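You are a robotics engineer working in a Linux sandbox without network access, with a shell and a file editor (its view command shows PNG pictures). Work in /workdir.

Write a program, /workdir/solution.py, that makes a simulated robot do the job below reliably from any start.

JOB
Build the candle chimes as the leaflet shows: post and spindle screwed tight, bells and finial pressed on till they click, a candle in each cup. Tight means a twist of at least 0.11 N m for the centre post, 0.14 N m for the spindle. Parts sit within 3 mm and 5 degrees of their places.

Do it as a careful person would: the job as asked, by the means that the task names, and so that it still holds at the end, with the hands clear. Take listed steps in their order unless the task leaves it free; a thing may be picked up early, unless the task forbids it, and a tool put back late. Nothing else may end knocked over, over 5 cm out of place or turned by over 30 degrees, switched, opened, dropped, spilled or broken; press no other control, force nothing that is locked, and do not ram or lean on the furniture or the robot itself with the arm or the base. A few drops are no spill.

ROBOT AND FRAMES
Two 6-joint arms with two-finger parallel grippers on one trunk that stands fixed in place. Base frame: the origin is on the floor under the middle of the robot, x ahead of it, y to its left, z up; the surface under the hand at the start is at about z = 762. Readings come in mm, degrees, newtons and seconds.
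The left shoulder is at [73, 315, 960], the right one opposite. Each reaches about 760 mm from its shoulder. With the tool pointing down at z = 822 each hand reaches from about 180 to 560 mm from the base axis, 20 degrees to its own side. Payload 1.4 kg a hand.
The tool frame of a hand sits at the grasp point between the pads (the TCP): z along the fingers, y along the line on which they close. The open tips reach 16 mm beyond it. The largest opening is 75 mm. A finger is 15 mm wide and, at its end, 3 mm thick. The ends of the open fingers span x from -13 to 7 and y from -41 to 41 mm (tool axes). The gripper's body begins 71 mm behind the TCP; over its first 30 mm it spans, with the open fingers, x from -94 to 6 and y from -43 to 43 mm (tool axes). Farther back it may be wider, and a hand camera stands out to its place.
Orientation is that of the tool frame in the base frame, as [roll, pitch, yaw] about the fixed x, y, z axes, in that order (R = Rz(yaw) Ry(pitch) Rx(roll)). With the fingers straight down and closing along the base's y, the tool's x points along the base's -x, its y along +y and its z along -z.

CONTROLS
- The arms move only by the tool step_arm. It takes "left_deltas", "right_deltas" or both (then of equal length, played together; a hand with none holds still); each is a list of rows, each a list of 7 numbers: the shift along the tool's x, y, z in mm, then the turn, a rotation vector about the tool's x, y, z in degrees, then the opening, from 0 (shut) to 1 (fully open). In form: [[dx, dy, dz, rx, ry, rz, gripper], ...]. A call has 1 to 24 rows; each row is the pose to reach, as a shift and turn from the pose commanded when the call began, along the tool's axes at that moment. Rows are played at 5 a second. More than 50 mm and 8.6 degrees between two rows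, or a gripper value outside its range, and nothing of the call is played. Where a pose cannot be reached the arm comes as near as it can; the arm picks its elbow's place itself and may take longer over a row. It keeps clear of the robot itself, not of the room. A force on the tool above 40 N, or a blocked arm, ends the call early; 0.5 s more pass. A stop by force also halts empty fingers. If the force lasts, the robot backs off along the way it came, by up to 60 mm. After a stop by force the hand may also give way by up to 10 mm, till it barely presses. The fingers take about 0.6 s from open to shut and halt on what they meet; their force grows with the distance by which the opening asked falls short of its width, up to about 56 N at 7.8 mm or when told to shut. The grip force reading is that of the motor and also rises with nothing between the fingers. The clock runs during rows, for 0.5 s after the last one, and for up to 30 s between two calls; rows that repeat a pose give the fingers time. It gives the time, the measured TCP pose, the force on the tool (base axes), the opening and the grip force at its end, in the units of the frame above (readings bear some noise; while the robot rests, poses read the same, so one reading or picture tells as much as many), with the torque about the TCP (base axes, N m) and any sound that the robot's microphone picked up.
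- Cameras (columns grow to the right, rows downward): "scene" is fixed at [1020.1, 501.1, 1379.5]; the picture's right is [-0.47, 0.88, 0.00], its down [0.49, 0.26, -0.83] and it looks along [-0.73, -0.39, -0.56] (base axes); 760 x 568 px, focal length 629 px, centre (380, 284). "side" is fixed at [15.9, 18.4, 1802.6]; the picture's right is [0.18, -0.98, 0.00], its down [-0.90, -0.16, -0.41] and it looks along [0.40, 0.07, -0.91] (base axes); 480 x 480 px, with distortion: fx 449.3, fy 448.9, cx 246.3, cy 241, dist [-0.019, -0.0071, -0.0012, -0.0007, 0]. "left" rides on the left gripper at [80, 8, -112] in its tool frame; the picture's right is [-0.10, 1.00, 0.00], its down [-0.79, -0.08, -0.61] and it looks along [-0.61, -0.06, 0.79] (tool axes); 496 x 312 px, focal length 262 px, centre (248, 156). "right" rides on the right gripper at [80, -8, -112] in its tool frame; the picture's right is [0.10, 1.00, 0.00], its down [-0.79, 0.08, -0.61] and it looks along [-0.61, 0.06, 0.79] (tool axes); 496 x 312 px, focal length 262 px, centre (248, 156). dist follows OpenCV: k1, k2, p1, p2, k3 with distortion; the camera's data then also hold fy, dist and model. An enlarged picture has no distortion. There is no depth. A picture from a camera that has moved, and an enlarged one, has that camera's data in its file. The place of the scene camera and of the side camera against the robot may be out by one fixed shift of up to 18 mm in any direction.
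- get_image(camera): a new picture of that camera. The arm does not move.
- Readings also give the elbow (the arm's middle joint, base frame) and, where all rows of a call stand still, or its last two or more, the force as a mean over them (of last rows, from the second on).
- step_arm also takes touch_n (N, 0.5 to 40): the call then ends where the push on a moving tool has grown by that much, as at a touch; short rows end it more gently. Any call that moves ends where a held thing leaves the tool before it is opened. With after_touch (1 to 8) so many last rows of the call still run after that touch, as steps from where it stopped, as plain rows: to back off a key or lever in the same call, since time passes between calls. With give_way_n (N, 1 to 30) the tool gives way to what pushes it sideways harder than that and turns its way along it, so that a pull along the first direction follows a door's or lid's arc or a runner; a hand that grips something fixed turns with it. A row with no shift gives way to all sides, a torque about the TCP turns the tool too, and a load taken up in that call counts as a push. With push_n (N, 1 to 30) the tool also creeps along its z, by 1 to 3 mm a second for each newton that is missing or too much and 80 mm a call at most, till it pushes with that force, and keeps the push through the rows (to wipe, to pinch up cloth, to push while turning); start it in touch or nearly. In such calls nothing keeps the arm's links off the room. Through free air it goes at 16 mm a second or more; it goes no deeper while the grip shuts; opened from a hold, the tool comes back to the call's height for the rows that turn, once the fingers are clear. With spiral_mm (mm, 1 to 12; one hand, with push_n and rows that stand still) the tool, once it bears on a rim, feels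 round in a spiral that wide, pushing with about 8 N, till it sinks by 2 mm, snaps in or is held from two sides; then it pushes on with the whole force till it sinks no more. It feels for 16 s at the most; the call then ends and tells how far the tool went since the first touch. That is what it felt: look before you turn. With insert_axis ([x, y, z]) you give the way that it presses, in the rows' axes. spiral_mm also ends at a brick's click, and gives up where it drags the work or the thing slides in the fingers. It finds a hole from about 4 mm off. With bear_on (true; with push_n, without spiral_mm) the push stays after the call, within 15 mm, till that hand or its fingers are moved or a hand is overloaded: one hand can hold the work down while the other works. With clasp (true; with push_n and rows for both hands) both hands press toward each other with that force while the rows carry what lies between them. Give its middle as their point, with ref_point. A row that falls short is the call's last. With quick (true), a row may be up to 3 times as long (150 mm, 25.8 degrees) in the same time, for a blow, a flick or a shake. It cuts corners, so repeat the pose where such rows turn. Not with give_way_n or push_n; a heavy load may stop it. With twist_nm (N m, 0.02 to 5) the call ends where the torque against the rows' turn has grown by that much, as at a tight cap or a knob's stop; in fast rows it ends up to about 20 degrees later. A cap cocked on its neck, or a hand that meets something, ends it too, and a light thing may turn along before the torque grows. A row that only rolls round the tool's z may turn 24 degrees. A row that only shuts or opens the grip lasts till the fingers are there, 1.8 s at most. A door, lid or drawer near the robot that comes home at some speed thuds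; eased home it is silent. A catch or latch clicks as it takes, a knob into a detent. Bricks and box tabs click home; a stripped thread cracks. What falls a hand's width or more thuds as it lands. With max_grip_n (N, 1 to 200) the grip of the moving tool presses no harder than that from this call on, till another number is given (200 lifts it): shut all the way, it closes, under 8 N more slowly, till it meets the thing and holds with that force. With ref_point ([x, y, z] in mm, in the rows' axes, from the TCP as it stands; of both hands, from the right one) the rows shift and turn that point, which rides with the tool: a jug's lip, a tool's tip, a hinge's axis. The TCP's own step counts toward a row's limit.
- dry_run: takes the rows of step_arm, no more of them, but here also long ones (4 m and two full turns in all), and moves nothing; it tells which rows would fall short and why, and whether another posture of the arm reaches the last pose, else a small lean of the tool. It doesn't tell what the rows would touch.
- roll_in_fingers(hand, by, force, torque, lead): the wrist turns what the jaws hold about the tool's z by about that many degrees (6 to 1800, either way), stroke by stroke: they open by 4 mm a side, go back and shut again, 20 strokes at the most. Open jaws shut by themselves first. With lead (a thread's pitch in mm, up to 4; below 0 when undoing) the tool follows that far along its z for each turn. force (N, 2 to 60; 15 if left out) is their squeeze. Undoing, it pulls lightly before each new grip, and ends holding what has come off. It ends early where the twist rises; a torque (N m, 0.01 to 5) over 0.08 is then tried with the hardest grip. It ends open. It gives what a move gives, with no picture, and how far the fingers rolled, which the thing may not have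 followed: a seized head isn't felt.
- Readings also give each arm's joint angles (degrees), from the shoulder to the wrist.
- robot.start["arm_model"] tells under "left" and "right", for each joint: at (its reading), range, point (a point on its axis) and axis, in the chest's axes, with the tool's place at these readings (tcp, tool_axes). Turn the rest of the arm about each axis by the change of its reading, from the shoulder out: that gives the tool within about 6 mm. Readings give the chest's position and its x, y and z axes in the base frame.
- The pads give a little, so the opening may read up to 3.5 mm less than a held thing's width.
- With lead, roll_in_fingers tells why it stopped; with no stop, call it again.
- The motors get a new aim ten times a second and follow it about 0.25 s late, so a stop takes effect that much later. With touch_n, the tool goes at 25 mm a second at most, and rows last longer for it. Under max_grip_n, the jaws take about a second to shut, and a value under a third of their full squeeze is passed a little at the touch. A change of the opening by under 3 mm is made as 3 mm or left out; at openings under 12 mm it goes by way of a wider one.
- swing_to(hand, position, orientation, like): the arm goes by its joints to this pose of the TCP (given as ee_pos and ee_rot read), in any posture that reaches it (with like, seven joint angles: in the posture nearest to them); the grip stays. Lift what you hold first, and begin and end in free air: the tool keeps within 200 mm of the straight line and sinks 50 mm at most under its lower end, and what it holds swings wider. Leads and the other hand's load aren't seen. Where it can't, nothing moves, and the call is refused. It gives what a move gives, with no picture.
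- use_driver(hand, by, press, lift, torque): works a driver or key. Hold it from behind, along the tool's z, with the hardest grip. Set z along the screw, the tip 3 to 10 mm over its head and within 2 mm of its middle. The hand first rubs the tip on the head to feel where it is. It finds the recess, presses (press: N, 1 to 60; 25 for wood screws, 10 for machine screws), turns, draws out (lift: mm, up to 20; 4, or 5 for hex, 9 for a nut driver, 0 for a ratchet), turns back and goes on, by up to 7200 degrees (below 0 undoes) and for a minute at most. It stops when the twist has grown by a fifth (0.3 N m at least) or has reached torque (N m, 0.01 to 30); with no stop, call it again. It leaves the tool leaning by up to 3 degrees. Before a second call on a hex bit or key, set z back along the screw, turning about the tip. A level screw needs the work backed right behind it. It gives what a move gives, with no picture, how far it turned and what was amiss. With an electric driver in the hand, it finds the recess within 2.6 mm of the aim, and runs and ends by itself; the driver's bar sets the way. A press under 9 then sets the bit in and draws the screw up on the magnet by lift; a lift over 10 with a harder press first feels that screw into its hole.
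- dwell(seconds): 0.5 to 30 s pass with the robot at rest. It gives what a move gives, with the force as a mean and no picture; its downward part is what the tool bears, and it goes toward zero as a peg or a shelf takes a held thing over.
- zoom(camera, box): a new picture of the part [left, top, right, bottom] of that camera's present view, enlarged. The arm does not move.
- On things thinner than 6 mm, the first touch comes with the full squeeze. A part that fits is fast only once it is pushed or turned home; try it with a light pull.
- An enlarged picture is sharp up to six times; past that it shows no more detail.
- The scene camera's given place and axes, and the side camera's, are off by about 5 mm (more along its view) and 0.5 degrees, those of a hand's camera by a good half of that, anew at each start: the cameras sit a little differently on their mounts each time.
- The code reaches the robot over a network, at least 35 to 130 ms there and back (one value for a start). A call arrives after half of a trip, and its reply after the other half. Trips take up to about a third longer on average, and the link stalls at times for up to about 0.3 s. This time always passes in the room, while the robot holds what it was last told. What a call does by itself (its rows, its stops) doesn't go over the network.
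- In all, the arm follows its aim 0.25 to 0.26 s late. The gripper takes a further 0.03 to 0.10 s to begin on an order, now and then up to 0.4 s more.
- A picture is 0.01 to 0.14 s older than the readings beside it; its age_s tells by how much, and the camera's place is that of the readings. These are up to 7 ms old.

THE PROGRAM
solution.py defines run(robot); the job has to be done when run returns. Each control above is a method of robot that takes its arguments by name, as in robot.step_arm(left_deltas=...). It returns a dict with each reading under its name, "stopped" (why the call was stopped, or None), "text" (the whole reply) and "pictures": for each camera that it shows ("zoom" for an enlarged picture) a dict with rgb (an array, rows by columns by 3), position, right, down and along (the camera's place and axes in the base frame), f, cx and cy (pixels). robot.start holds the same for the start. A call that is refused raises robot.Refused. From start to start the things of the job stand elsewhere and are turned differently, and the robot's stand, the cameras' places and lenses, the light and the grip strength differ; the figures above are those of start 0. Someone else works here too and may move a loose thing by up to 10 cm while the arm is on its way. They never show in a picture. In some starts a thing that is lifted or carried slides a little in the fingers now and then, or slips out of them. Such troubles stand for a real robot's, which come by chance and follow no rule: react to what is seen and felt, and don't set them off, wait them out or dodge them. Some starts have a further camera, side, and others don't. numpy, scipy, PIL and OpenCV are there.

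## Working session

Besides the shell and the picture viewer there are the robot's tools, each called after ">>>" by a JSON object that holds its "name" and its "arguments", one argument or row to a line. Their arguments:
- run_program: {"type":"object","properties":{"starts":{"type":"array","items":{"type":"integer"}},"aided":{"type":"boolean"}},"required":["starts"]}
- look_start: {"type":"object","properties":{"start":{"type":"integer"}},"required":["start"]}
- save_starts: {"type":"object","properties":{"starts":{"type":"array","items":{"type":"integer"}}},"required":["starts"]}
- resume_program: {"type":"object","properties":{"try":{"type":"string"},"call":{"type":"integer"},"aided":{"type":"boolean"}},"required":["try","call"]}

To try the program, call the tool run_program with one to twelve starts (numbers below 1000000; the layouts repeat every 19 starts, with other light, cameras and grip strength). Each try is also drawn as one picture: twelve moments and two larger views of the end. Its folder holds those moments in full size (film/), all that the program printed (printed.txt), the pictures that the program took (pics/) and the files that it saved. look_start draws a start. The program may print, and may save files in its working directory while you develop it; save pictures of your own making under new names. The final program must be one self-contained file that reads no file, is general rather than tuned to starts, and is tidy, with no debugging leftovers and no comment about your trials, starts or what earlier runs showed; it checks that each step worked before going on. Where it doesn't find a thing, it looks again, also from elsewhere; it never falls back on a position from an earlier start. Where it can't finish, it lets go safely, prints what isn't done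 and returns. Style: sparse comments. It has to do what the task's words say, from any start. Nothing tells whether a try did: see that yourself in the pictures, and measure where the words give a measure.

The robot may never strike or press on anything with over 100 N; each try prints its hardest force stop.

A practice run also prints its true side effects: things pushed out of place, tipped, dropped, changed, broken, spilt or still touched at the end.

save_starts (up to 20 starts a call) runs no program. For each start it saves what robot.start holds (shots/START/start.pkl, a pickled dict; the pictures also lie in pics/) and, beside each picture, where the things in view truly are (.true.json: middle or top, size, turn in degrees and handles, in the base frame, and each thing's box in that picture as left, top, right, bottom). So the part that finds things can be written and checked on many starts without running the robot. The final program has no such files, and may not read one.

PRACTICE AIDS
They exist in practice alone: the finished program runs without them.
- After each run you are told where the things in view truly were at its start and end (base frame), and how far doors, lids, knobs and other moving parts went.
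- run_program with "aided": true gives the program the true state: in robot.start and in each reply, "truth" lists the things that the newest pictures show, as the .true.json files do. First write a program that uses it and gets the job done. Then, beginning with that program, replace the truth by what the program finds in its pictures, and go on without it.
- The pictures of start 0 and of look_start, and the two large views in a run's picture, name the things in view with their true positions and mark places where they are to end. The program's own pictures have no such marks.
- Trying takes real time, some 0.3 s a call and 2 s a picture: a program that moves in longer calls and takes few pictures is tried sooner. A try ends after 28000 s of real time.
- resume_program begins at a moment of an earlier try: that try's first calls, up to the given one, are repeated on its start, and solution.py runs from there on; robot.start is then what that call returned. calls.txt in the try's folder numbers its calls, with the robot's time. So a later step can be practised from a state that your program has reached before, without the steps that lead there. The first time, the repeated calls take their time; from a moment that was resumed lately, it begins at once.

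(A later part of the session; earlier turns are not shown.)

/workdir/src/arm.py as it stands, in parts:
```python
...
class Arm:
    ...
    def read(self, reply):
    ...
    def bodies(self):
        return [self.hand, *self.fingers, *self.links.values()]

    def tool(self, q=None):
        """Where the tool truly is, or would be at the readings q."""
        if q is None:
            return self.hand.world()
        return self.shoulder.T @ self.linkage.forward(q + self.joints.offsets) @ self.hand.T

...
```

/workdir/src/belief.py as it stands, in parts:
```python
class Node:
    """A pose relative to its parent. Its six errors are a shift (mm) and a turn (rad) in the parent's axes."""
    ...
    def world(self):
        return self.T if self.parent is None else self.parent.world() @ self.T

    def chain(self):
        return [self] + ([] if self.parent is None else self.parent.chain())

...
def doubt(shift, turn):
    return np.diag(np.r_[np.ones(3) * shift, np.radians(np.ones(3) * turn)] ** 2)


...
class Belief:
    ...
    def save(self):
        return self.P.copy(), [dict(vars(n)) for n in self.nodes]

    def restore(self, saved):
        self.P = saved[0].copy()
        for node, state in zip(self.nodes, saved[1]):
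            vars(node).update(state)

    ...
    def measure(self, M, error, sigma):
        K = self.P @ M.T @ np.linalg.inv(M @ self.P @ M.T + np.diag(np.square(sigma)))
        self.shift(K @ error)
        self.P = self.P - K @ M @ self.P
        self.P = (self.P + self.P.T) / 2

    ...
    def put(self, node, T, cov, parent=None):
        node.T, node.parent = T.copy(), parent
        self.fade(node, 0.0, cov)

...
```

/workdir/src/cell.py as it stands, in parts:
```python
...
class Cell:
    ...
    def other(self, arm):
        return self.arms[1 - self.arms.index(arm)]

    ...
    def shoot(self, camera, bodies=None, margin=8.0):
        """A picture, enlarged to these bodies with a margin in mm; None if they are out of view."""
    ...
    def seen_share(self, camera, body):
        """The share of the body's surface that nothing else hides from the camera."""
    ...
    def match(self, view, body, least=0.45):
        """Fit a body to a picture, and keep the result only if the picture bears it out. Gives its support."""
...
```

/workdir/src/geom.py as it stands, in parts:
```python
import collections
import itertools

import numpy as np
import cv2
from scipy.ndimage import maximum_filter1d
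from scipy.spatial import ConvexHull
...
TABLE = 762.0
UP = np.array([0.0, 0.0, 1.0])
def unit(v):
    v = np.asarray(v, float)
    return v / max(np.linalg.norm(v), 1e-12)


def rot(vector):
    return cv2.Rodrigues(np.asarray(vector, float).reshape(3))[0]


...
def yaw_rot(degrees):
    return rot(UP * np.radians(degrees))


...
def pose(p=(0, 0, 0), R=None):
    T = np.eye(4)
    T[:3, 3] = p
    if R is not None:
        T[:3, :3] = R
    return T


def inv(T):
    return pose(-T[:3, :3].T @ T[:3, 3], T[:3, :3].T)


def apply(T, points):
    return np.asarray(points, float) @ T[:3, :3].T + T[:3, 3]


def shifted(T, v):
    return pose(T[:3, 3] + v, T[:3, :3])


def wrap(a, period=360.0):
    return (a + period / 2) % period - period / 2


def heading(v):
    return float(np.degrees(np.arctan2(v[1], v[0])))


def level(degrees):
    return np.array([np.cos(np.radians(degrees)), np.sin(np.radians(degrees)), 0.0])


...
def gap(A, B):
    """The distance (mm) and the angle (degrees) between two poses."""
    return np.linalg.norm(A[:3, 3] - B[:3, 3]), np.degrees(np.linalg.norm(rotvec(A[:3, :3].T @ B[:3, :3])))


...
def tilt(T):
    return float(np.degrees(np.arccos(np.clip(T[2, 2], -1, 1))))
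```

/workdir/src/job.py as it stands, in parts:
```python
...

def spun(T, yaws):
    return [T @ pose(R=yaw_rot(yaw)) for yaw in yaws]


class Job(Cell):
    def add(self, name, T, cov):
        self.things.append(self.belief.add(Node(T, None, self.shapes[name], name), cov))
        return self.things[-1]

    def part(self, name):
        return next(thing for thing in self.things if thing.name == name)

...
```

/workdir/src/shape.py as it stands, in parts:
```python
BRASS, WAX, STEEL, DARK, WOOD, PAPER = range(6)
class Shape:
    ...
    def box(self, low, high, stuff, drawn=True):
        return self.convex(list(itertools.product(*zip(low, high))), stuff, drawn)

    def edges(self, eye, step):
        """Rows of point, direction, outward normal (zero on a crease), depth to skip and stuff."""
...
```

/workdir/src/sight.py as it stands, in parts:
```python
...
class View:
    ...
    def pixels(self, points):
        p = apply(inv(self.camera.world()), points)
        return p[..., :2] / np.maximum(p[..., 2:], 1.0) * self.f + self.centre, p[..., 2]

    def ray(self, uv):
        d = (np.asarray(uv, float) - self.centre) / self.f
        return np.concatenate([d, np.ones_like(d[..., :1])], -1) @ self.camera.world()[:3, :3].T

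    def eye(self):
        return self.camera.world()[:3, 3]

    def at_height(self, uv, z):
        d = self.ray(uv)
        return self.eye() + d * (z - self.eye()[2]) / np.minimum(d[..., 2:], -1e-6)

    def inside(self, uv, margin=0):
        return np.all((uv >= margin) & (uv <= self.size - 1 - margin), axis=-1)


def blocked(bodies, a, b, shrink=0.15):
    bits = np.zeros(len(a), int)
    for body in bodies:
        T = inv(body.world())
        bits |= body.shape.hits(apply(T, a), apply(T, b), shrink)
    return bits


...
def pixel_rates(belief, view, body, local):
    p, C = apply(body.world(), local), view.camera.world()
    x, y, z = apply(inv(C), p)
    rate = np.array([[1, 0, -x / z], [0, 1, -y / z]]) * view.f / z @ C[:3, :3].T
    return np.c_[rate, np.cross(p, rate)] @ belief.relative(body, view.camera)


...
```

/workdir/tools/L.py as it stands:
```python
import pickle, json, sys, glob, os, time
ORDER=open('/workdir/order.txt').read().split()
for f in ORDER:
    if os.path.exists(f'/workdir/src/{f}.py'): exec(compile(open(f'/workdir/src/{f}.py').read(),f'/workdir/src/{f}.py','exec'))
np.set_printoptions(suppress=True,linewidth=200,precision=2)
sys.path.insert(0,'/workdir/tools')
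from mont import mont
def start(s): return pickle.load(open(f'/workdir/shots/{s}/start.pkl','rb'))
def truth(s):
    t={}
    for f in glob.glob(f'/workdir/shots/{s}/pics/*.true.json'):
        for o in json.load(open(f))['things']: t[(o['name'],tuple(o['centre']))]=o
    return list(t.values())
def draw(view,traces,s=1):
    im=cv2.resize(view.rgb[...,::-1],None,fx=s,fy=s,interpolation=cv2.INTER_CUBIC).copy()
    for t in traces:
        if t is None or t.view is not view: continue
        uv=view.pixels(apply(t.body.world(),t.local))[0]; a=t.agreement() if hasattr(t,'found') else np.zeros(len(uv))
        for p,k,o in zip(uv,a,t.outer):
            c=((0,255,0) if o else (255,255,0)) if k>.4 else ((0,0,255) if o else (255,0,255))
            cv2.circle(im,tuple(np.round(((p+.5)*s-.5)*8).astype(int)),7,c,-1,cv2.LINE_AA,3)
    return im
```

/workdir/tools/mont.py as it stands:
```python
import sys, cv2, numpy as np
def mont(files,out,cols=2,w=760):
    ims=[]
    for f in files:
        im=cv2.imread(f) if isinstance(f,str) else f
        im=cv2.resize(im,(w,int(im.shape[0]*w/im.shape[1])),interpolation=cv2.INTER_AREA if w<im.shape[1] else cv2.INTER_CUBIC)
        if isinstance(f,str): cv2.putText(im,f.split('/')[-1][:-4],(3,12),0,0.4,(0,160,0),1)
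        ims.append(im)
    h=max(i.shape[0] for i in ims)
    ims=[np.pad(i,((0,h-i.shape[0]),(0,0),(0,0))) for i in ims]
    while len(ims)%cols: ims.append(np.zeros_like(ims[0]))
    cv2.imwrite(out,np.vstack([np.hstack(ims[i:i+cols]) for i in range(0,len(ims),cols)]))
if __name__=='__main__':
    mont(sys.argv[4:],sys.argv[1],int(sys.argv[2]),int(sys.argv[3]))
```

View /tmp/m.png

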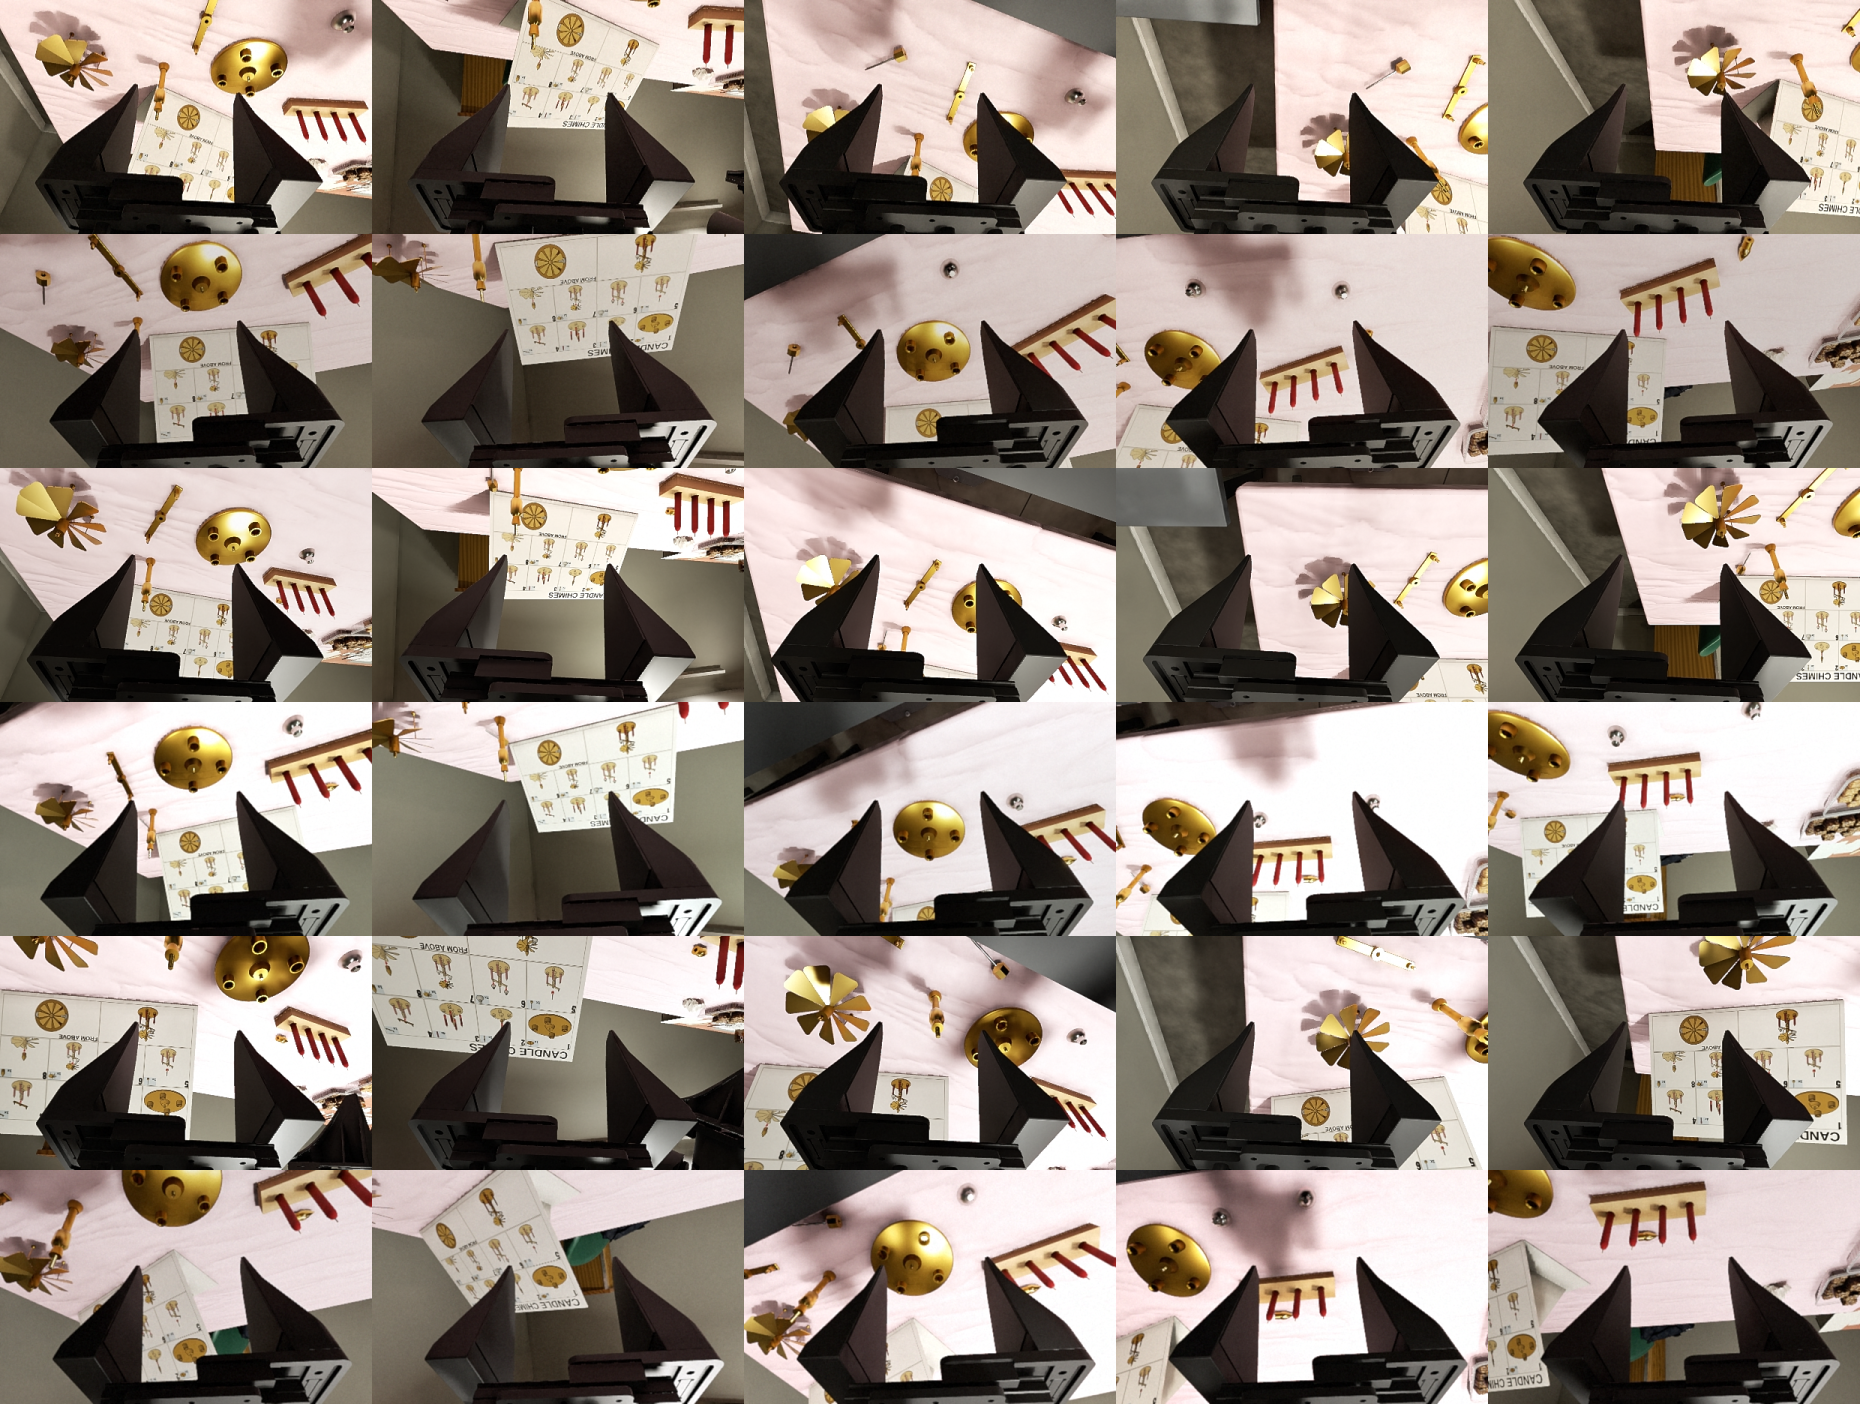

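```bash
cd /workdir && cat > src/find.py <<'P'
Rest = collections.namedtuple("Rest", "tilt period step")
UPRIGHT = Rest(0, 360, 360)
RESTS = dict(base=[UPRIGHT], rack=[Rest(0, 180, 7.5)], wheel=[Rest(0, 40, 10)], post=[UPRIGHT, Rest(91, 360, 8)],
             arm=[Rest(0, 180, 7.5)], spindle=[Rest(90, 360, 10), UPRIGHT], finial=[Rest(95, 360, 15), UPRIGHT],
             bell=[UPRIGHT, Rest(110, 360, 24)], candle=[Rest(90, 360, 8)])
CORES = dict(base=9, rack=26, wheel=60, post=83, arm=6, spindle=8, finial=15, bell=12, candle=50)
SPINS = dict(base=range(0, 90, 15), post=(0, 15, 30), wheel=(0, 40, 80))
SLOTS = (-67.5, -22.5, 22.5, 67.5)


def within_reach(points):
    return (points[..., 0] > 150) & (np.hypot(points[..., 0] - 73, np.abs(points[..., 1]) - 250) < 680)


class Chart:
    """A picture made ready for a search: its edges by kind and direction, and where the robot hides the table."""

    def __init__(self, view, screens):
        self.live, self.view = view, copy.copy(view)
        self.view.camera = Node(view.camera.world())
        self.grid = np.stack(np.meshgrid(*(np.arange(n, dtype=np.float32) for n in view.size)), -1)
        coarse = self.grid[2::4, 2::4]
        rays = view.ray(coarse.reshape(-1, 2))
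        hidden = blocked(screens, view.eye() + rays * 24, view.eye() + rays * 1500, -3) > 0
        self.hidden = cv2.resize(hidden.reshape(coarse.shape[:2]).astype(np.uint8), view.size, interpolation=cv2.INTER_NEAREST) > 0
        normals = [level(22.5 * k)[:2] for k in range(16)]
        jumps = np.array([np.linalg.norm(self.step(view.colour, n), axis=2) for n in normals])
        plain = jumps / (jumps + 7) * (jumps / (jumps.max(0) + 1e-3)) ** 3
        drops = np.array([self.step(view.tint, 2.5 * n) for n in normals])
        self.edges = np.array([plain * (0.1 + 0.9 * np.clip(drops[..., k] / 0.13, 0, 1)) for k in (0, 1)] + [0.8 * plain])
        self.blurred = {}

    def step(self, image, n):
        inner, outer = (cv2.remap(image, self.grid + np.float32(s * n), None, cv2.INTER_LINEAR, None, cv2.BORDER_REPLICATE)
                        for s in (-1, 1))
        return inner - outer

    def score(self, points, across, stuff, shifts, tolerance):
        """How well an outline lies on the picture's edges at each shift; what is out of view counts little."""
        view = self.view
        uv, depth = view.pixels(points + shifts[:, None])
        normal = view.pixels(points + across + shifts.mean(0))[0] - view.pixels(points + shifts.mean(0))[0]
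        direction = np.round(np.arctan2(normal[:, 1], normal[:, 0]) * 8 / np.pi).astype(int) % 16
        radius = int(np.clip(round(tolerance * view.f / max(np.median(depth), 100)), 1, 7))
        if radius not in self.blurred:
            self.blurred[radius] = maximum_filter(self.edges, (1, 1, 2 * radius + 1, 2 * radius + 1))
        u, v = np.moveaxis(np.clip(np.round(uv), 0, view.size - 1).astype(int), -1, 0)
        kind = np.select([(stuff == BRASS) | (stuff == WOOD), stuff == WAX], [0, 1], 2)
        seen = view.inside(uv, 3) & (depth > 30) & ~self.hidden[v, u]
        return np.where(seen, self.blurred[radius][kind, direction, v, u], 0.2).mean(1)

    def spots(self, name, known):
        """Pixels of this part's colour that no known thing accounts for."""
        tint = self.view.tint
        if name == "bell":
            dark = np.uint8(np.clip((tint[..., 2] + 2.1) * 200, 0, 255))
            mask = (dark > cv2.medianBlur(dark, 41) + 12.0) & (tint[..., 0] < 0.16) & (tint[..., 1] < 0.2)
        else:
            mask = tint[..., 1] > 0.2 if name == "candle" else tint[..., 0] > 0.16
        stride = 3 if name in ("base", "rack") else 2
        mask = (cv2.dilate(mask.astype(np.uint8), np.ones((5, 5), np.uint8)) > 0) & ~self.hidden
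        uv = self.grid[::stride, ::stride][mask[::stride, ::stride]]
        ground = self.view.at_height(uv, TABLE + 5)
        uv, ground = (a[np.linalg.norm(ground - self.view.eye(), axis=1) < 2000] for a in (uv, ground))
        return uv[blocked(known, np.broadcast_to(self.view.eye(), ground.shape), ground, -2) == 0]

    def guesses(self, family, known, rests):
        """Scores and poses, best first, in which the first body, with those that it carries, may lie on the table."""
        body, found = family[0], []
        uv, core = self.spots(body.name, known), UP * CORES[body.name]
        for rest in rests:
            R = rot([0, np.radians(rest.tilt), 0])
            height = TABLE - ((body.shape.corners - core) @ R.T)[:, 2].min() + (1.5 if body.name == "base" else 0)
            places = self.view.at_height(uv, height)
            places = places[within_reach(places)]
            tiles = np.unique(np.round(places[:, :2] / 130), axis=0, return_inverse=True)[1].ravel()
            for tile, yaw in itertools.product(np.unique(tiles), np.arange(0, rest.period, rest.step)):
                here = places[tiles == tile]
                body.T = pose(here.mean(0), yaw_rot(yaw) @ R) @ pose(-core)
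                scores = self.score(*outline(family, self.view.eye()), here - here.mean(0), 1.5 + np.ptp(body.shape.corners) / 90)
                found.append((float(scores.max()), shifted(body.T, here[scores.argmax()] - here.mean(0))))
        return sorted(found, key=lambda guess: -guess[0])


def outline(family, eye):
    """Points on the outer outline of these bodies, the outward direction there, and their stuff."""
    parts = []
    for body in family:
        T = body.world()
        rows = body.shape.edges(apply(inv(T), eye), np.ptp(body.shape.corners) / 22)
        parts.append(np.c_[apply(T, rows[:, :3]), rows[:, 3:6] @ T[:3, :3].T, rows[:, 6:9] @ T[:3, :3].T, rows[:, 10]])
    rows = np.vstack(parts)
    rows = rows[np.any(rows[:, 6:9] != 0, axis=1)]
    p = rows[:, :3]
    back = (eye - p) / np.linalg.norm(eye - p, axis=1)[:, None]
    across = np.cross(back, rows[:, 3:6])
    across *= (np.sign((across * rows[:, 6:9]).sum(1)) / np.maximum(np.linalg.norm(across, axis=1), 1e-9))[:, None]
    keep = np.flatnonzero(blocked(family, p + 1.5 * across - 300 * back, p + 1.5 * across + 300 * back) == 0)
    keep = keep[np.linspace(0, len(keep) - 1, min(len(keep), 110)).astype(int)]
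    return p[keep], across[keep], rows[keep, 9].astype(int)


def leaflet_pose(charts):
    """The pose at which the rim of the leaflet's card lies best on the edges of all these pictures, and its score."""
    corners = np.array([(-210, -96, 0), (210, -96, 0), (210, 54, 265), (-210, 54, 265)], float)
    sides = list(zip(corners, np.roll(corners, -1, axis=0)))
    rim = np.vstack([np.linspace(a, b, 20)[1:-1] for a, b in sides])
    across = np.repeat([unit((a + b) / 2 - corners.mean(0)) for a, b in sides], 18, axis=0)
    best = (0.0, np.array([700.0, 0.0, TABLE]), -90.0)
    for step, counts, turns in ((12, (20, 32), np.arange(-40, 41, 4)), (4, (4, 4), np.arange(-4, 5))):
        _, middle, heading_so_far = best
        shifts = np.array(list(itertools.product(*(range(-n, n + 1) for n in counts), [0]))) * step
        options = []
        for yaw in heading_so_far + turns:
            R = yaw_rot(yaw)
            scores = np.mean([chart.score(rim @ R.T + middle, across @ R.T, np.full(len(rim), PAPER), shifts, 0.4 * step + 2)
                              for chart in charts], axis=0)
            options.append((float(scores.max()), middle + shifts[scores.argmax()], yaw))
        best = max(options, key=lambda option: option[0])
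    return pose(best[1], yaw_rot(best[2])), best[0]


class Finder(Cell):
    """Finds the parts on the table."""

    def __init__(self, robot):
        super().__init__(robot)
        names = ["base", "leaflet", "rack", "wheel", "post", "arm", "spindle", "finial"] + ["bell"] * 2 + ["candle"] * 4
        self.parts = [self.belief.add(Node(np.eye(4), None, self.shapes[name], name), doubt(1, 1)) for name in names]
        self.base, self.leaflet, self.rack = self.parts[:3]
        for candle, x in zip(self.named("candle"), SLOTS):
            self.belief.put(candle, pose([x, 0, 6]), doubt([0.8, 0.8, 0.4], [1, 1, 1]), self.rack)

    def named(self, name):
        return [part for part in self.parts if part.name == name]

    def family(self, part):
        return [part] + [other for other in self.parts if part in other.chain()[1:]]

    def missing(self):
        return [part for part in self.parts if part not in self.things and part.parent is None and part is not self.leaflet]

    def forget(self, part):
        self.things = [thing for thing in self.things if part not in thing.chain()]

    def chart(self, camera):
        return Chart(self.shoot(camera), [body for body in self.bodies() if body not in self.things])

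    def suppose(self, part, T, view):
        """Put the part where a picture suggests, sure of its place in that picture alone."""
        lying = tilt(T) > 45
        self.belief.put(part, T, doubt([30, 30, 0.5 if lying else 0.15], [2, 2, 7] if lying else [0.15, 0.15, 6]))
        core = UP * CORES[part.name]
        scale = view.f / np.linalg.norm(apply(T, core) - view.eye())
        self.belief.measure(pixel_rates(self.belief, view, part, core), np.zeros(2), np.full(2, 2 * scale + 1))

    def fit_family(self, view, part):
        supports = [self.match(view, body, 0.35) for body in self.family(part)]
        supports = [support for support in supports if support is not None]
        return float(np.mean(supports)) if supports else 0.0

    def confirm(self, chart, part, poses):
        """Try these poses on an enlarged picture and keep the best, if the picture bears it out."""
        before, camera = self.belief.save(), chart.live.camera.name
        self.things += self.family(part)
        self.suppose(part, poses[0], chart.live)
        view = self.shoot(camera, self.family(part)) if self.seen_share(camera, part) > 0.4 else None
        best = (0.6, None)
        for T in poses if view else []:
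            self.belief.restore(before)
            self.suppose(part, T, chart.live)
            support = self.fit_family(view, part)
            self.note("try", part, support)
            if support > best[0]:
                best = (support, self.belief.save())
        self.belief.restore(best[1] or before)
        if best[1] is None:
            self.forget(part)
        return best[1] is not None

    def detect(self, chart, part, fallen):
        drift = chart.live.camera.world() @ inv(chart.view.camera.T)
        chart.view.camera.T = drift @ chart.view.camera.T
        guesses = chart.guesses(self.family(part), self.things, RESTS[part.name][:None if fallen else 1])
        core = UP * CORES[part.name]
        for _ in range(3):
            if not guesses or guesses[0][0] < 0.4:
                return False
            top, first = guesses[0]
            self.note("guess", part, top, apply(first, core))
            near = [np.linalg.norm(apply(T, core) - apply(first, core)) < 30 for _, T in guesses]
            poses = []
            for score, T in itertools.compress(guesses, near):
                if score > 0.75 * top and len(poses) < 3 and all(gap(T, other)[1] > 35 for other in poses):
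                    poses.append(T)
            if self.confirm(chart, part, [P for T in poses for P in spun(T, SPINS.get(part.name, [0]))]):
                return True
            guesses = [guess for guess, close in zip(guesses, near) if not close]
        return False

    def note(self, *a):
        pass
P
python3 - <<'P'
import re
p='/workdir/src/geom.py'; s=open(p).read()
s=s.replace("import collections\n","import collections\nimport copy\n").replace("import maximum_filter1d","import maximum_filter, maximum_filter1d")
s+='''

def spun(T, yaws):
    return [T @ pose(R=yaw_rot(yaw)) for yaw in yaws]
'''
open(p,'w').write(s)
p='/workdir/src/job.py'; s=open(p).read()
s=s.replace('''def spun(T, yaws):
    return [T @ pose(R=yaw_rot(yaw)) for yaw in yaws]


''','')
open(p,'w').write(s)
P
cat > tools/surv.py <<'P'
exec(open('/workdir/tools/L.py').read())
NAMES={'chime base':'base','centre post':'post','bell arm':'arm','vane wheel':'wheel','spindle':'spindle','flame finial':'finial','bell':'bell','chime candle':'candle','candle rack':'rack','leaflet':'leaflet'}
LEAF={}
class Replay:
    def __init__(s,st): s.start=st; s.pics=dict(st['pictures'])
    def get_image(s,camera): return {'pictures':{camera:s.pics[camera]}}
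    def zoom(s,camera,box):
        p=s.pics[camera]; h,w=p['rgb'].shape[:2]; k=min(w/(box[2]-box[0]),2.0)
        M=np.array([[k,0,-k*box[0]+(k-1)/2],[0,k,-k*box[1]+(k-1)/2]])
        return {'pictures':{'zoom':dict(p,rgb=cv2.warpAffine(p['rgb'],M,(int(k*(box[2]-box[0])),int(k*(box[3]-box[1]))),flags=cv2.INTER_CUBIC),f=p['f']*k,cx=(p['cx']-box[0])*k,cy=(p['cy']-box[1])*k)}}
def load(s): return pickle.load(open(glob.glob(f'/workdir/runs/*_start{s}/survey.pkl')[0],'rb'))
def errors(job,o):
    tr={(t['name'],*t['centre']):t for c,r in o for t in (r.get('truth') or [])}.values(); out=[]
    for p in job.things:
        c=[t for t in tr if NAMES.get(t['name'])==p.name]
        if not c: out.append('%s ?%s y%.0f'%(p.name,p.T[:2,3].round(),heading(p.T[:3,0]))); continue
        m=p.middle(); t=min(c,key=lambda t:np.hypot(*(np.array(t['centre'])-m)[:2])); d=np.hypot(*(np.array(t['centre'])-m)[:2])
        per=dict(base=90,wheel=120,arm=180,rack=180,leaflet=360,post=45).get(p.name)
        y=wrap(heading(p.world()[:3,0])-t['yaw'],per) if per else wrap(heading(p.world()[:3,2])-t['yaw']) if p.name=='finial' else 0
        out.append('%s %.0f%s%s'%(p.name[:4],d,'/%.0f'%y if y else '',' BAD' if d>22 else ''))
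    return out
if __name__=='__main__':
  verbose='-v' in sys.argv
  for s in map(int,[a for a in sys.argv[1:] if a!='-v']):
    o=load(s); R=Replay(o[0][1]); job=Finder(R); t0=time.time(); charts=[]; log=[]
    job.note=lambda tag,p,v,*a: log.append('%s%.0f'%(p.name[:3]+':' if tag=='guess' else '>',100*v))
    def go(k):
        c,r=o[k]; R.pics[c]=r['pictures'][c]
        for a in job.arms: a.read(r)
        log.append('[%d]'%k); return job.chart(c)
    for k in (1,2,6,7,11):
        ch=go(k)
        if job.base in job.things: job.match(ch.live,job.base)
        else: job.detect(ch,job.base,False)
        ch.view.camera.T=ch.live.camera.world(); charts.append(ch)
    T,sc=leaflet_pose(charts); job.leaflet.T=T; job.things.append(job.leaflet); log.append('leaf %.2f t%.0f'%(sc,time.time()-t0))
    for k in (1,3,4,5,6,8,9,10,11):
        if not job.missing(): break
        ch=go(k)
        for b in [job.base]+[b for b in job.things if b.name in('wheel','post','arm','candle')]: job.match(ch.live,b)
        for p in job.missing(): job.detect(ch,p,False)
    print(s,'t%.0f'%(time.time()-t0),'missing',[p.name for p in job.missing()],', '.join(errors(job,o)))
    if verbose: print('    ',' '.join(log))
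P
export OMP_NUM_THREADS=1 OPENBLAS_NUM_THREADS=1; (python3 tools/surv.py -v 19 20 21 > /tmp/a.txt 2>&1 &  python3 tools/surv.py -v 22 23 24 > /tmp/b.txt 2>&1; wait); cat /tmp/a.txt /tmp/b.txt
```

```text
19 t29 missing [] base 2/-1, leaf 15/2, rack 3/0, cand 3, cand 3, cand 4, cand 3, whee 2/-0, arm 1/-1, bell 2, bell 450 BAD, post 2/-4, spin 1, fini 4/0
     [1] bas:83 >72 >59 >57 >59 >62 >73 [2] [6] [7] [11] leaf 0.39 t9 [1] rac:90 >73 whe:66 >70 >74 >80 pos:61 >39 >41 >43 arm:77 >54 arm:65 >79 spi:76 >47 >39 >41 spi:58 >45 >43 >54 spi:57 >38 >0 fin:68 >37 >45 fin:65 >54 >41 fin:48 >50 >43 bel:61 >75 bel:50 >66 [3] pos:70 >72 >73 >72 spi:74 >75 fin:43 >0 >0 >0 [4] fin:47 >0 >0 >49 fin:44 >0 >0 >0 fin:44 >45 >0 >0 [5] fin:54 fin:44 >37 >36 >0 fin:42 >0 >0 >0 [6] fin:50 >43 >48 fin:47 fin:41 [8] fin:44 >0 >48 >0 [9] fin:42 >42 >0 >0 [10] fin:85 >86 >57
20 t35 missing [] base 3/-1, leaf 26/-2 BAD, whee 7/-1, arm 4/-0, bell 3, spin 2, bell 0, post 5/-21, fini 7/-9, rack 5/-1, cand 5, cand 5, cand 5, cand 6
     [1] bas:82 >66 >58 >56 >54 >57 >67 [2] [6] [7] [11] leaf 0.38 t9 [1] rac:42 >48 whe:58 >63 >63 >73 pos:65 >57 >55 >58 pos:48 >0 >0 >0 pos:46 >0 >0 >0 arm:77 >0 arm:77 >77 spi:69 >44 >35 spi:61 >36 >39 spi:59 >36 >50 >50 fin:67 >42 >37 fin:66 >39 >43 >41 fin:66 >39 bel:62 >63 bel:52 >37 bel:48 >0 bel:45 >0 [3] spi:68 >65 >62 fin:67 >48 >39 >44 fin:50 >0 >0 fin:40 >0 >42 >0 bel:57 >65 [4] fin:48 fin:46 fin:43 >0 >0 [5] pos:86 >69 >70 >71 fin:50 >0 >0 fin:50 >0 >45 >0 fin:46 >51 >58 [6] rac:89 >54 rac:54 >26 >13 rac:47 >24 >16 fin:78 >62 >61 [8] [9] [10] rac:70 >63
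21 t46 missing ['finial'] base 5/1, leaf 25/-2 BAD, whee 7/0, post 5/-14, spin 4, rack 2/0, cand 3, cand 2, cand 2, cand 2, arm 7/0, bell 0, bell 2
     [1] bas:65 >69 >66 >52 >49 >54 >56 [2] [6] [7] [11] leaf 0.35 t9 [1] rac:71 >56 rac:58 >39 rac:46 >17 >12 whe:65 >72 >71 >74 pos:87 >71 >73 >67 arm:50 >0 arm:46 >0 arm:42 >0 spi:62 >59 >46 >45 spi:62 >38 >41 >0 spi:57 >43 >46 fin:73 >51 >0 >37 fin:58 >0 >0 fin:50 >35 >0 bel:65 >60 bel:52 >52 bel:49 >41 bel:65 >60 bel:52 >52 bel:49 >41 [3] rac:69 >52 rac:58 >37 rac:47 >24 >13 arm:54 >0 arm:48 >0 >0 arm:47 >0 spi:66 >68 >45 >46 fin:54 >0 >0 fin:51 >38 >0 fin:50 >51 >45 >47 bel:59 >54 bel:50 >51 bel:49 >47 bel:59 >54 bel:50 >51 bel:49 >47 [4] arm:50 arm:49 >38 arm:42 >0 fin:55 >41 >47 >50 fin:49 >0 >0 fin:42 >38 >0 >0 bel:47 >0 bel:44 >48 bel:47 >0 bel:44 >48 [5] arm:41 fin:49 fin:44 >0 >0 >0 bel:51 >0 bel:51 >0 [6] arm:59 >42 arm:51 >46 arm:44 >38 fin:67 >38 >37 fin:46 fin:44 >0 >0 >0 bel:49 bel:49 >47 bel:42 >40 bel:49 bel:49 >47 bel:42 >40 [8] rac:80 >87 arm:81 >88 fin:46 >0 >0 >0 fin:41 >36 >0 >0 fin:40 >45 >0 >52 bel:46 >70 bel:43 >0 bel:42 >0 [9] fin:88 >53 >0 bel:44 >38 bel:44 >0 [10] bel:64 >66 [11] fin:83 >56 >57 fin:63 >0 >52 >41 fin:60 >45 >59
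22 t33 missing [] base 8/-0, leaf 172/-37 BAD, rack 86/-3 BAD, cand 4, cand 4, cand 42 BAD, cand 87 BAD, spin 72 BAD, post 41/-12 BAD, arm 43/-3 BAD, fini 32/1 BAD, whee 31/-2 BAD, bell 10, bell 7
     [1] bas:55 >0 >0 >0 >0 >0 >0 bas:41 >36 >0 >0 >35 >36 >38 [2] bas:44 >43 >43 >0 >0 >0 >0 [6] bas:73 >78 >79 >64 >60 >58 >59 [7] [11] leaf 0.30 t11 [1] rac:47 >69 >48 whe:58 >57 >57 >54 whe:40 >0 >0 >0 pos:48 >0 >0 >0 pos:46 >0 >0 >0 pos:44 >0 >0 >0 arm:65 >0 >0 >0 arm:57 >0 arm:57 >0 spi:73 >80 >69 fin:87 >38 >40 fin:81 >40 >51 fin:78 >0 >0 bel:60 >48 bel:54 >44 bel:52 >53 bel:60 >48 bel:54 >44 bel:52 >53 [3] pos:81 >64 >65 >62 arm:75 >73 fin:83 >54 >0 fin:79 >0 >38 fin:64 >90 >55 >40 bel:46 >0 bel:46 >0 [4] bel:46 >45 bel:42 >0 bel:40 >50 bel:46 >45 bel:42 >0 bel:40 >50 [5] whe:69 >65 >65 >63 bel:49 >37 bel:42 >40 bel:42 >47 bel:49 >37 bel:42 >40 bel:42 >47 [6] bel:63 >61 bel:46 >36 bel:46 >57 bel:46 >48 [8] bel:53 >53 bel:44 >40 bel:43 >54 [9] bel:58 >63
23 t26 missing [] base 2/0, leaf 22/-4 BAD, rack 3/-0, cand 2, cand 2, cand 2, cand 2, spin 3, fini 2/1, bell 2, bell 536 BAD, whee 4/-1, arm 4/-1, post 3/-2
     [1] bas:73 >68 >60 >56 >53 >61 >73 [2] [6] [7] [11] leaf 0.38 t9 [1] rac:51 >21 rac:48 >66 arm:47 >35 >0 arm:43 >46 spi:71 >70 >50 >42 fin:86 >85 >48 bel:63 >64 bel:62 >60 bel:49 >70 [3] whe:65 >78 >74 >75 pos:52 >0 >0 >0 pos:42 >0 >0 >0 arm:83 >85 [4] pos:42 >0 >0 >0 [5] pos:54 >0 >0 >0 [6] [8] [9] [10] [11] pos:74 >72 >70 >71
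24 t29 missing [] base 2/0, leaflet ?[744.  56.] y-91, rack 2/-0, cand 1, cand 2, cand 2, cand 2, whee 1/-1, post 1/-8, arm 1/-0, bell 2, fini 411/-121 BAD, spin 2, bell 3
     [1] bas:84 >59 >73 >75 >74 >55 >58 [2] [6] [7] [11] leaf 0.44 t9 [1] rac:87 >73 whe:73 >73 >79 >77 pos:81 >80 >79 >80 arm:86 >84 spi:55 >46 >0 spi:54 spi:54 >0 fin:46 >43 >0 >36 fin:44 >36 >52 fin:44 >0 >0 >0 bel:64 >76 bel:50 >35 bel:46 bel:45 >0 [3] spi:55 >40 >38 spi:54 >0 >0 spi:49 >46 fin:44 >36 >51 >44 fin:42 >36 >0 bel:41 >38 [4] spi:56 >38 >36 >40 spi:55 >40 spi:50 fin:41 >46 >66 >50 bel:49 >49 bel:42 >37 [5] spi:58 spi:58 >82 >53 bel:52 >0 bel:42 >0 [6] bel:47 >46 bel:46 >0 bel:45 >60 [8] bel:44 >36 bel:40 >0 [9] bel:43 >42 [10] bel:48 >40 bel:42 >0 [11] bel:64 >62
```

```bash
cd /workdir && python3 - <<'P'
p='/workdir/src/find.py'; s=open(p).read()
s=s.replace('''    return (points[..., 0] > 150) & (np.hypot(points[..., 0] - 73, np.abs(points[..., 1]) - 250) < 680)
''','''    return (points[..., 0] > 150) & (points[..., 0] < 760) & (np.abs(points[..., 1]) < 620)
''')
a=s.index("    def __init__(self, view, screens):"); b=s.index("        self.grid =")
s=s[:a]+'''    def __init__(self, view, screens, arm):
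        self.live, self.view, self.arm, self.q = view, copy.copy(view), arm, arm and arm.q
        self.refresh()
'''+s[b:]
s=s.replace('''    def step(self, image, n):''','''    def refresh(self):
        """Place the camera where it stood for this picture, by all that has been learnt since."""
        T = self.live.camera.T
        self.view.camera = Node(self.arm.tool(self.q) @ T if self.arm else T)

    def step(self, image, n):''')
s=s.replace('''        return Chart(self.shoot(camera), [body for body in self.bodies() if body not in self.things])
''','''        arm = next((arm for arm in self.arms if arm.name == camera), None)
        return Chart(self.shoot(camera), [body for body in self.bodies() if body not in self.things], arm)
''')
a=s.index("    def fit_family"); b=s.index("    def note")
s=s[:a]+'''    def stands_apart(self, view, part):
        """Whether most of what lies around the part in the picture is bare table."""
        points, across, _ = outline([part], view.eye())
        uv = view.pixels(points + 5 * across)[0]
        rays = view.ray(uv)
        others = [body for body in self.bodies() if body is not part]
        free = view.inside(uv) & (blocked(others, view.eye() + 24 * rays, view.at_height(uv, TABLE + 1), -2) == 0)
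        tint = view.tint[uv[free, 1].astype(int), uv[free, 0].astype(int)]
        return np.all(tint < [0.05, 0.2, -1.45], axis=1).sum() > 0.6 * max(free.sum(), len(uv) / 2)

    def fit_family(self, view, part):
        supports = [self.match(view, body, 0.35) for body in self.family(part)]
        if part is self.rack and len(supports) > 1:
            return min(support or 0.0 for support in supports[1:])
        if part.name in ("spindle", "finial", "bell", "candle") and not self.stands_apart(view, part):
            return 0.0
        return supports[0] or 0.0

    def confirm(self, chart, part, poses, least):
        """Try these poses on an enlarged picture and keep the best, if the picture bears it out."""
        before, camera = self.belief.save(), chart.live.camera.name
        self.things += self.family(part)
        self.suppose(part, poses[0], chart.live)
        view = self.shoot(camera, self.family(part)) if self.seen_share(camera, part) > 0.45 else None
        best = (least, None)
        for T in poses if view else []:
            self.belief.restore(before)
            self.suppose(part, T, chart.live)
            support = self.fit_family(view, part)
            self.note("try", part, support)
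            if support > best[0]:
                best = (support, self.belief.save())
        self.belief.restore(best[1] or before)
        if best[1] is None:
            self.forget(part)
        return best[1] is not None

    def detect(self, chart, part, least, fallen=False):
        chart.refresh()
        guesses = chart.guesses(self.family(part), self.things, RESTS[part.name][:None if fallen else 1])
        core = UP * CORES[part.name]
        for _ in range(3):
            if not guesses or guesses[0][0] < least - 0.18:
                return False
            top, first = guesses[0]
            self.note("guess", part, top, apply(first, core))
            near = [np.linalg.norm(apply(T, core) - apply(first, core)) < 30 for _, T in guesses]
            poses = []
            for score, T in itertools.compress(guesses, near):
                if score > 0.75 * top and len(poses) < 3 and all(gap(T, other)[1] > 35 for other in poses):
                    poses.append(T)
            poses = [P for T in poses for P in spun(T, SPINS.get(part.name, [0]) if tilt(T) < 45 else [0])]
            if self.confirm(chart, part, poses, least):
                return True
            guesses = [guess for guess, close in zip(guesses, near) if not close]
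        return False

'''+s[b:]
open(p,'w').write(s)
p='/workdir/tools/surv.py'; s=open(p).read()
a=s.index("    for k in (1,2,6,7,11):"); b=s.index("    print(s,'t%")
s=s[:a]+'''    for k in (11,3,1,2,8,6,7):
        ch=go(k)
        if job.base in job.things: log.append('b%.0f'%(100*(job.match(ch.live,job.base) or 0)))
        else: job.detect(ch,job.base,.6)
        charts.append(ch)
    for ch in charts: ch.refresh()
    T,sc=leaflet_pose(charts); job.leaflet.T=T; job.things.append(job.leaflet); log.append('leaf %.2f t%.0f'%(sc,time.time()-t0)+str(errors(job,o)[-1]))
    for k in (11,1,3,4,5,6,8,9,10):
        ch=go(k); charts.append(ch)
        for b in [job.base]+[b for b in job.things if b.name in('wheel','post','arm','candle')]: job.match(ch.live,b)
        for p in job.missing(): job.detect(ch,p,.64)
    for ch in charts: ch.refresh()
    job.leaflet.T,sc=leaflet_pose(charts); log.append('leaf %.2f %s'%(sc,job.leaflet.middle()))
'''+s[b:]
open(p,'w').write(s)
P
export OMP_NUM_THREADS=1 OPENBLAS_NUM_THREADS=1; (python3 tools/surv.py -v 19 20 21 > /tmp/a.txt 2>&1 &  python3 tools/surv.py -v 22 23 24 > /tmp/b.txt 2>&1; wait); cat /tmp/a.txt /tmp/b.txt
```

```text
22 t59 missing ['rack'] base 7/-2, leaf 10/-1, whee 14/-2, post 11/-14, spin 4, fini 2/-2, bell 13, arm 12/-2, bell 7
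     [11] bas:87 >73 >75 >62 >59 >58 >59 [3] b82 [1] b73 [2] b79 [8] b79 [6] b80 [7] b0 leaf 0.32 t13leaf 6/1 [11] rac:88 >57 rac:61 >0 rac:47 >0 whe:81 >71 >66 >65 pos:88 >79 >80 >78 arm:87 >62 arm:48 >0 >0 >0 spi:71 >45 >51 >0 spi:68 >80 >0 >0 fin:85 >76 >66 bel:63 >75 bel:55 >59 bel:53 >38 bel:53 >0 [1] [3] arm:78 >76 [4] bel:48 >41 [5] bel:50 >0 [6] [8] rac:48 >0 [9] rac:74 >0 rac:65 >0 bel:58 >65 [10] rac:77 >59 rac:56 >0 leaf 0.31 [604.   40.  894.5]
23 t36 missing [] base 2/0, leaf 4, rack 2/-0, cand 2, cand 2, cand 2, cand 2, whee 4/-0, post 3/-3, arm 4/-1, spin 3, fini 1/2, bell 2, bell 3
     [11] bas:90 >78 >63 >63 >64 >65 >78 [3] b83 [1] b79 [2] b0 [8] b81 [6] b84 [7] b0 leaf 0.36 t11leaf 6 [11] rac:88 >78 whe:71 >74 >65 >66 pos:74 >86 >85 >85 arm:88 >81 spi:71 >82 >56 >49 fin:87 >82 >59 bel:63 >65 bel:60 >76 [1] [3] [4] [5] [6] [8] [9] [10] leaf 0.33 [ 644.  -172.   894.5]
24 t41 missing [] base 2/-0, leaflet ?[740.  44.] y-93, whee 2/-1, post 1/-11, spin 2, fini 18/169, bell 1, bell 2, rack 1/-0, cand 1, cand 1, cand 1, cand 1, arm 1/-0
     [11] bas:88 >62 >65 >66 >60 >57 >57 [3] b80 [1] b79 [2] b0 [8] b81 [6] b79 [7] b0 leaf 0.39 t11leaflet ?[740.  52.] y-93 [11] rac:88 >45 rac:57 >0 rac:46 >0 >0 whe:68 >64 >67 >67 pos:87 >68 >70 >71 arm:67 >59 arm:48 >0 spi:65 >45 >70 >42 fin:83 >63 >70 bel:64 >65 bel:62 >74 [1] rac:87 >67 arm:86 >84 [3] [4] [5] [6] [8] [9] [10] leaf 0.34 [740.   44.  894.5]
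```

```bash
cat /tmp/a.txt; sleep 20; cat /tmp/a.txt
```

```text
(no output)
```

```bash
sleep 15; cat /tmp/a.txt; ps aux | grep surv | head
```

```text
agent     4405  0.0  0.0   4320  2668 ?        S    16:06   0:00 grep surv
```

```bash
cd /workdir; export OMP_NUM_THREADS=1 OPENBLAS_NUM_THREADS=1; /usr/bin/time -v python3 -u tools/surv.py -v 19 2>&1 | grep -E "^19|\[11\]|Maximum res|Error"; free -m
```

```text
               total        used        free      shared  buff/cache   available
Mem:            3984         344        3651          13         209        3640
Swap:              0           0           0
```

```bash
cd /workdir; export OMP_NUM_THREADS=1 OPENBLAS_NUM_THREADS=1; echo "import resource; print('rss',resource.getrusage(0).ru_maxrss//1000)" >> tools/surv.py; python3 -u tools/surv.py -v 19 2>&1 | tail
```

```text
19 t43 missing [] base 2/-1, leaf 4/2, rack 3/-0, cand 2, cand 2, cand 3, cand 3, whee 3/-0, post 2/20, arm 2/-0, spin 2, bell 1, bell 3, fini 3/0
     [11] bas:87 >75 >62 >61 >61 >62 >76 [3] b80 [1] b76 [2] b0 [8] b85 [6] b84 [7] b0 leaf 0.34 t12leaf 1/1 [11] rac:88 >79 whe:54 >59 >58 >66 pos:84 >84 >84 >83 arm:89 >72 spi:69 >74 fin:88 >55 >51 fin:55 >46 >0 >0 fin:49 >0 >0 >0 bel:65 >75 bel:55 >0 bel:54 >79 [1] fin:48 >0 >0 fin:47 >0 >0 fin:47 >0 [3] [4] fin:47 [5] fin:54 [6] fin:49 >44 fin:47 [8] [9] [10] fin:85 >86 >59 leaf 0.32 [664.   84.  894.5]
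rss 2446
```

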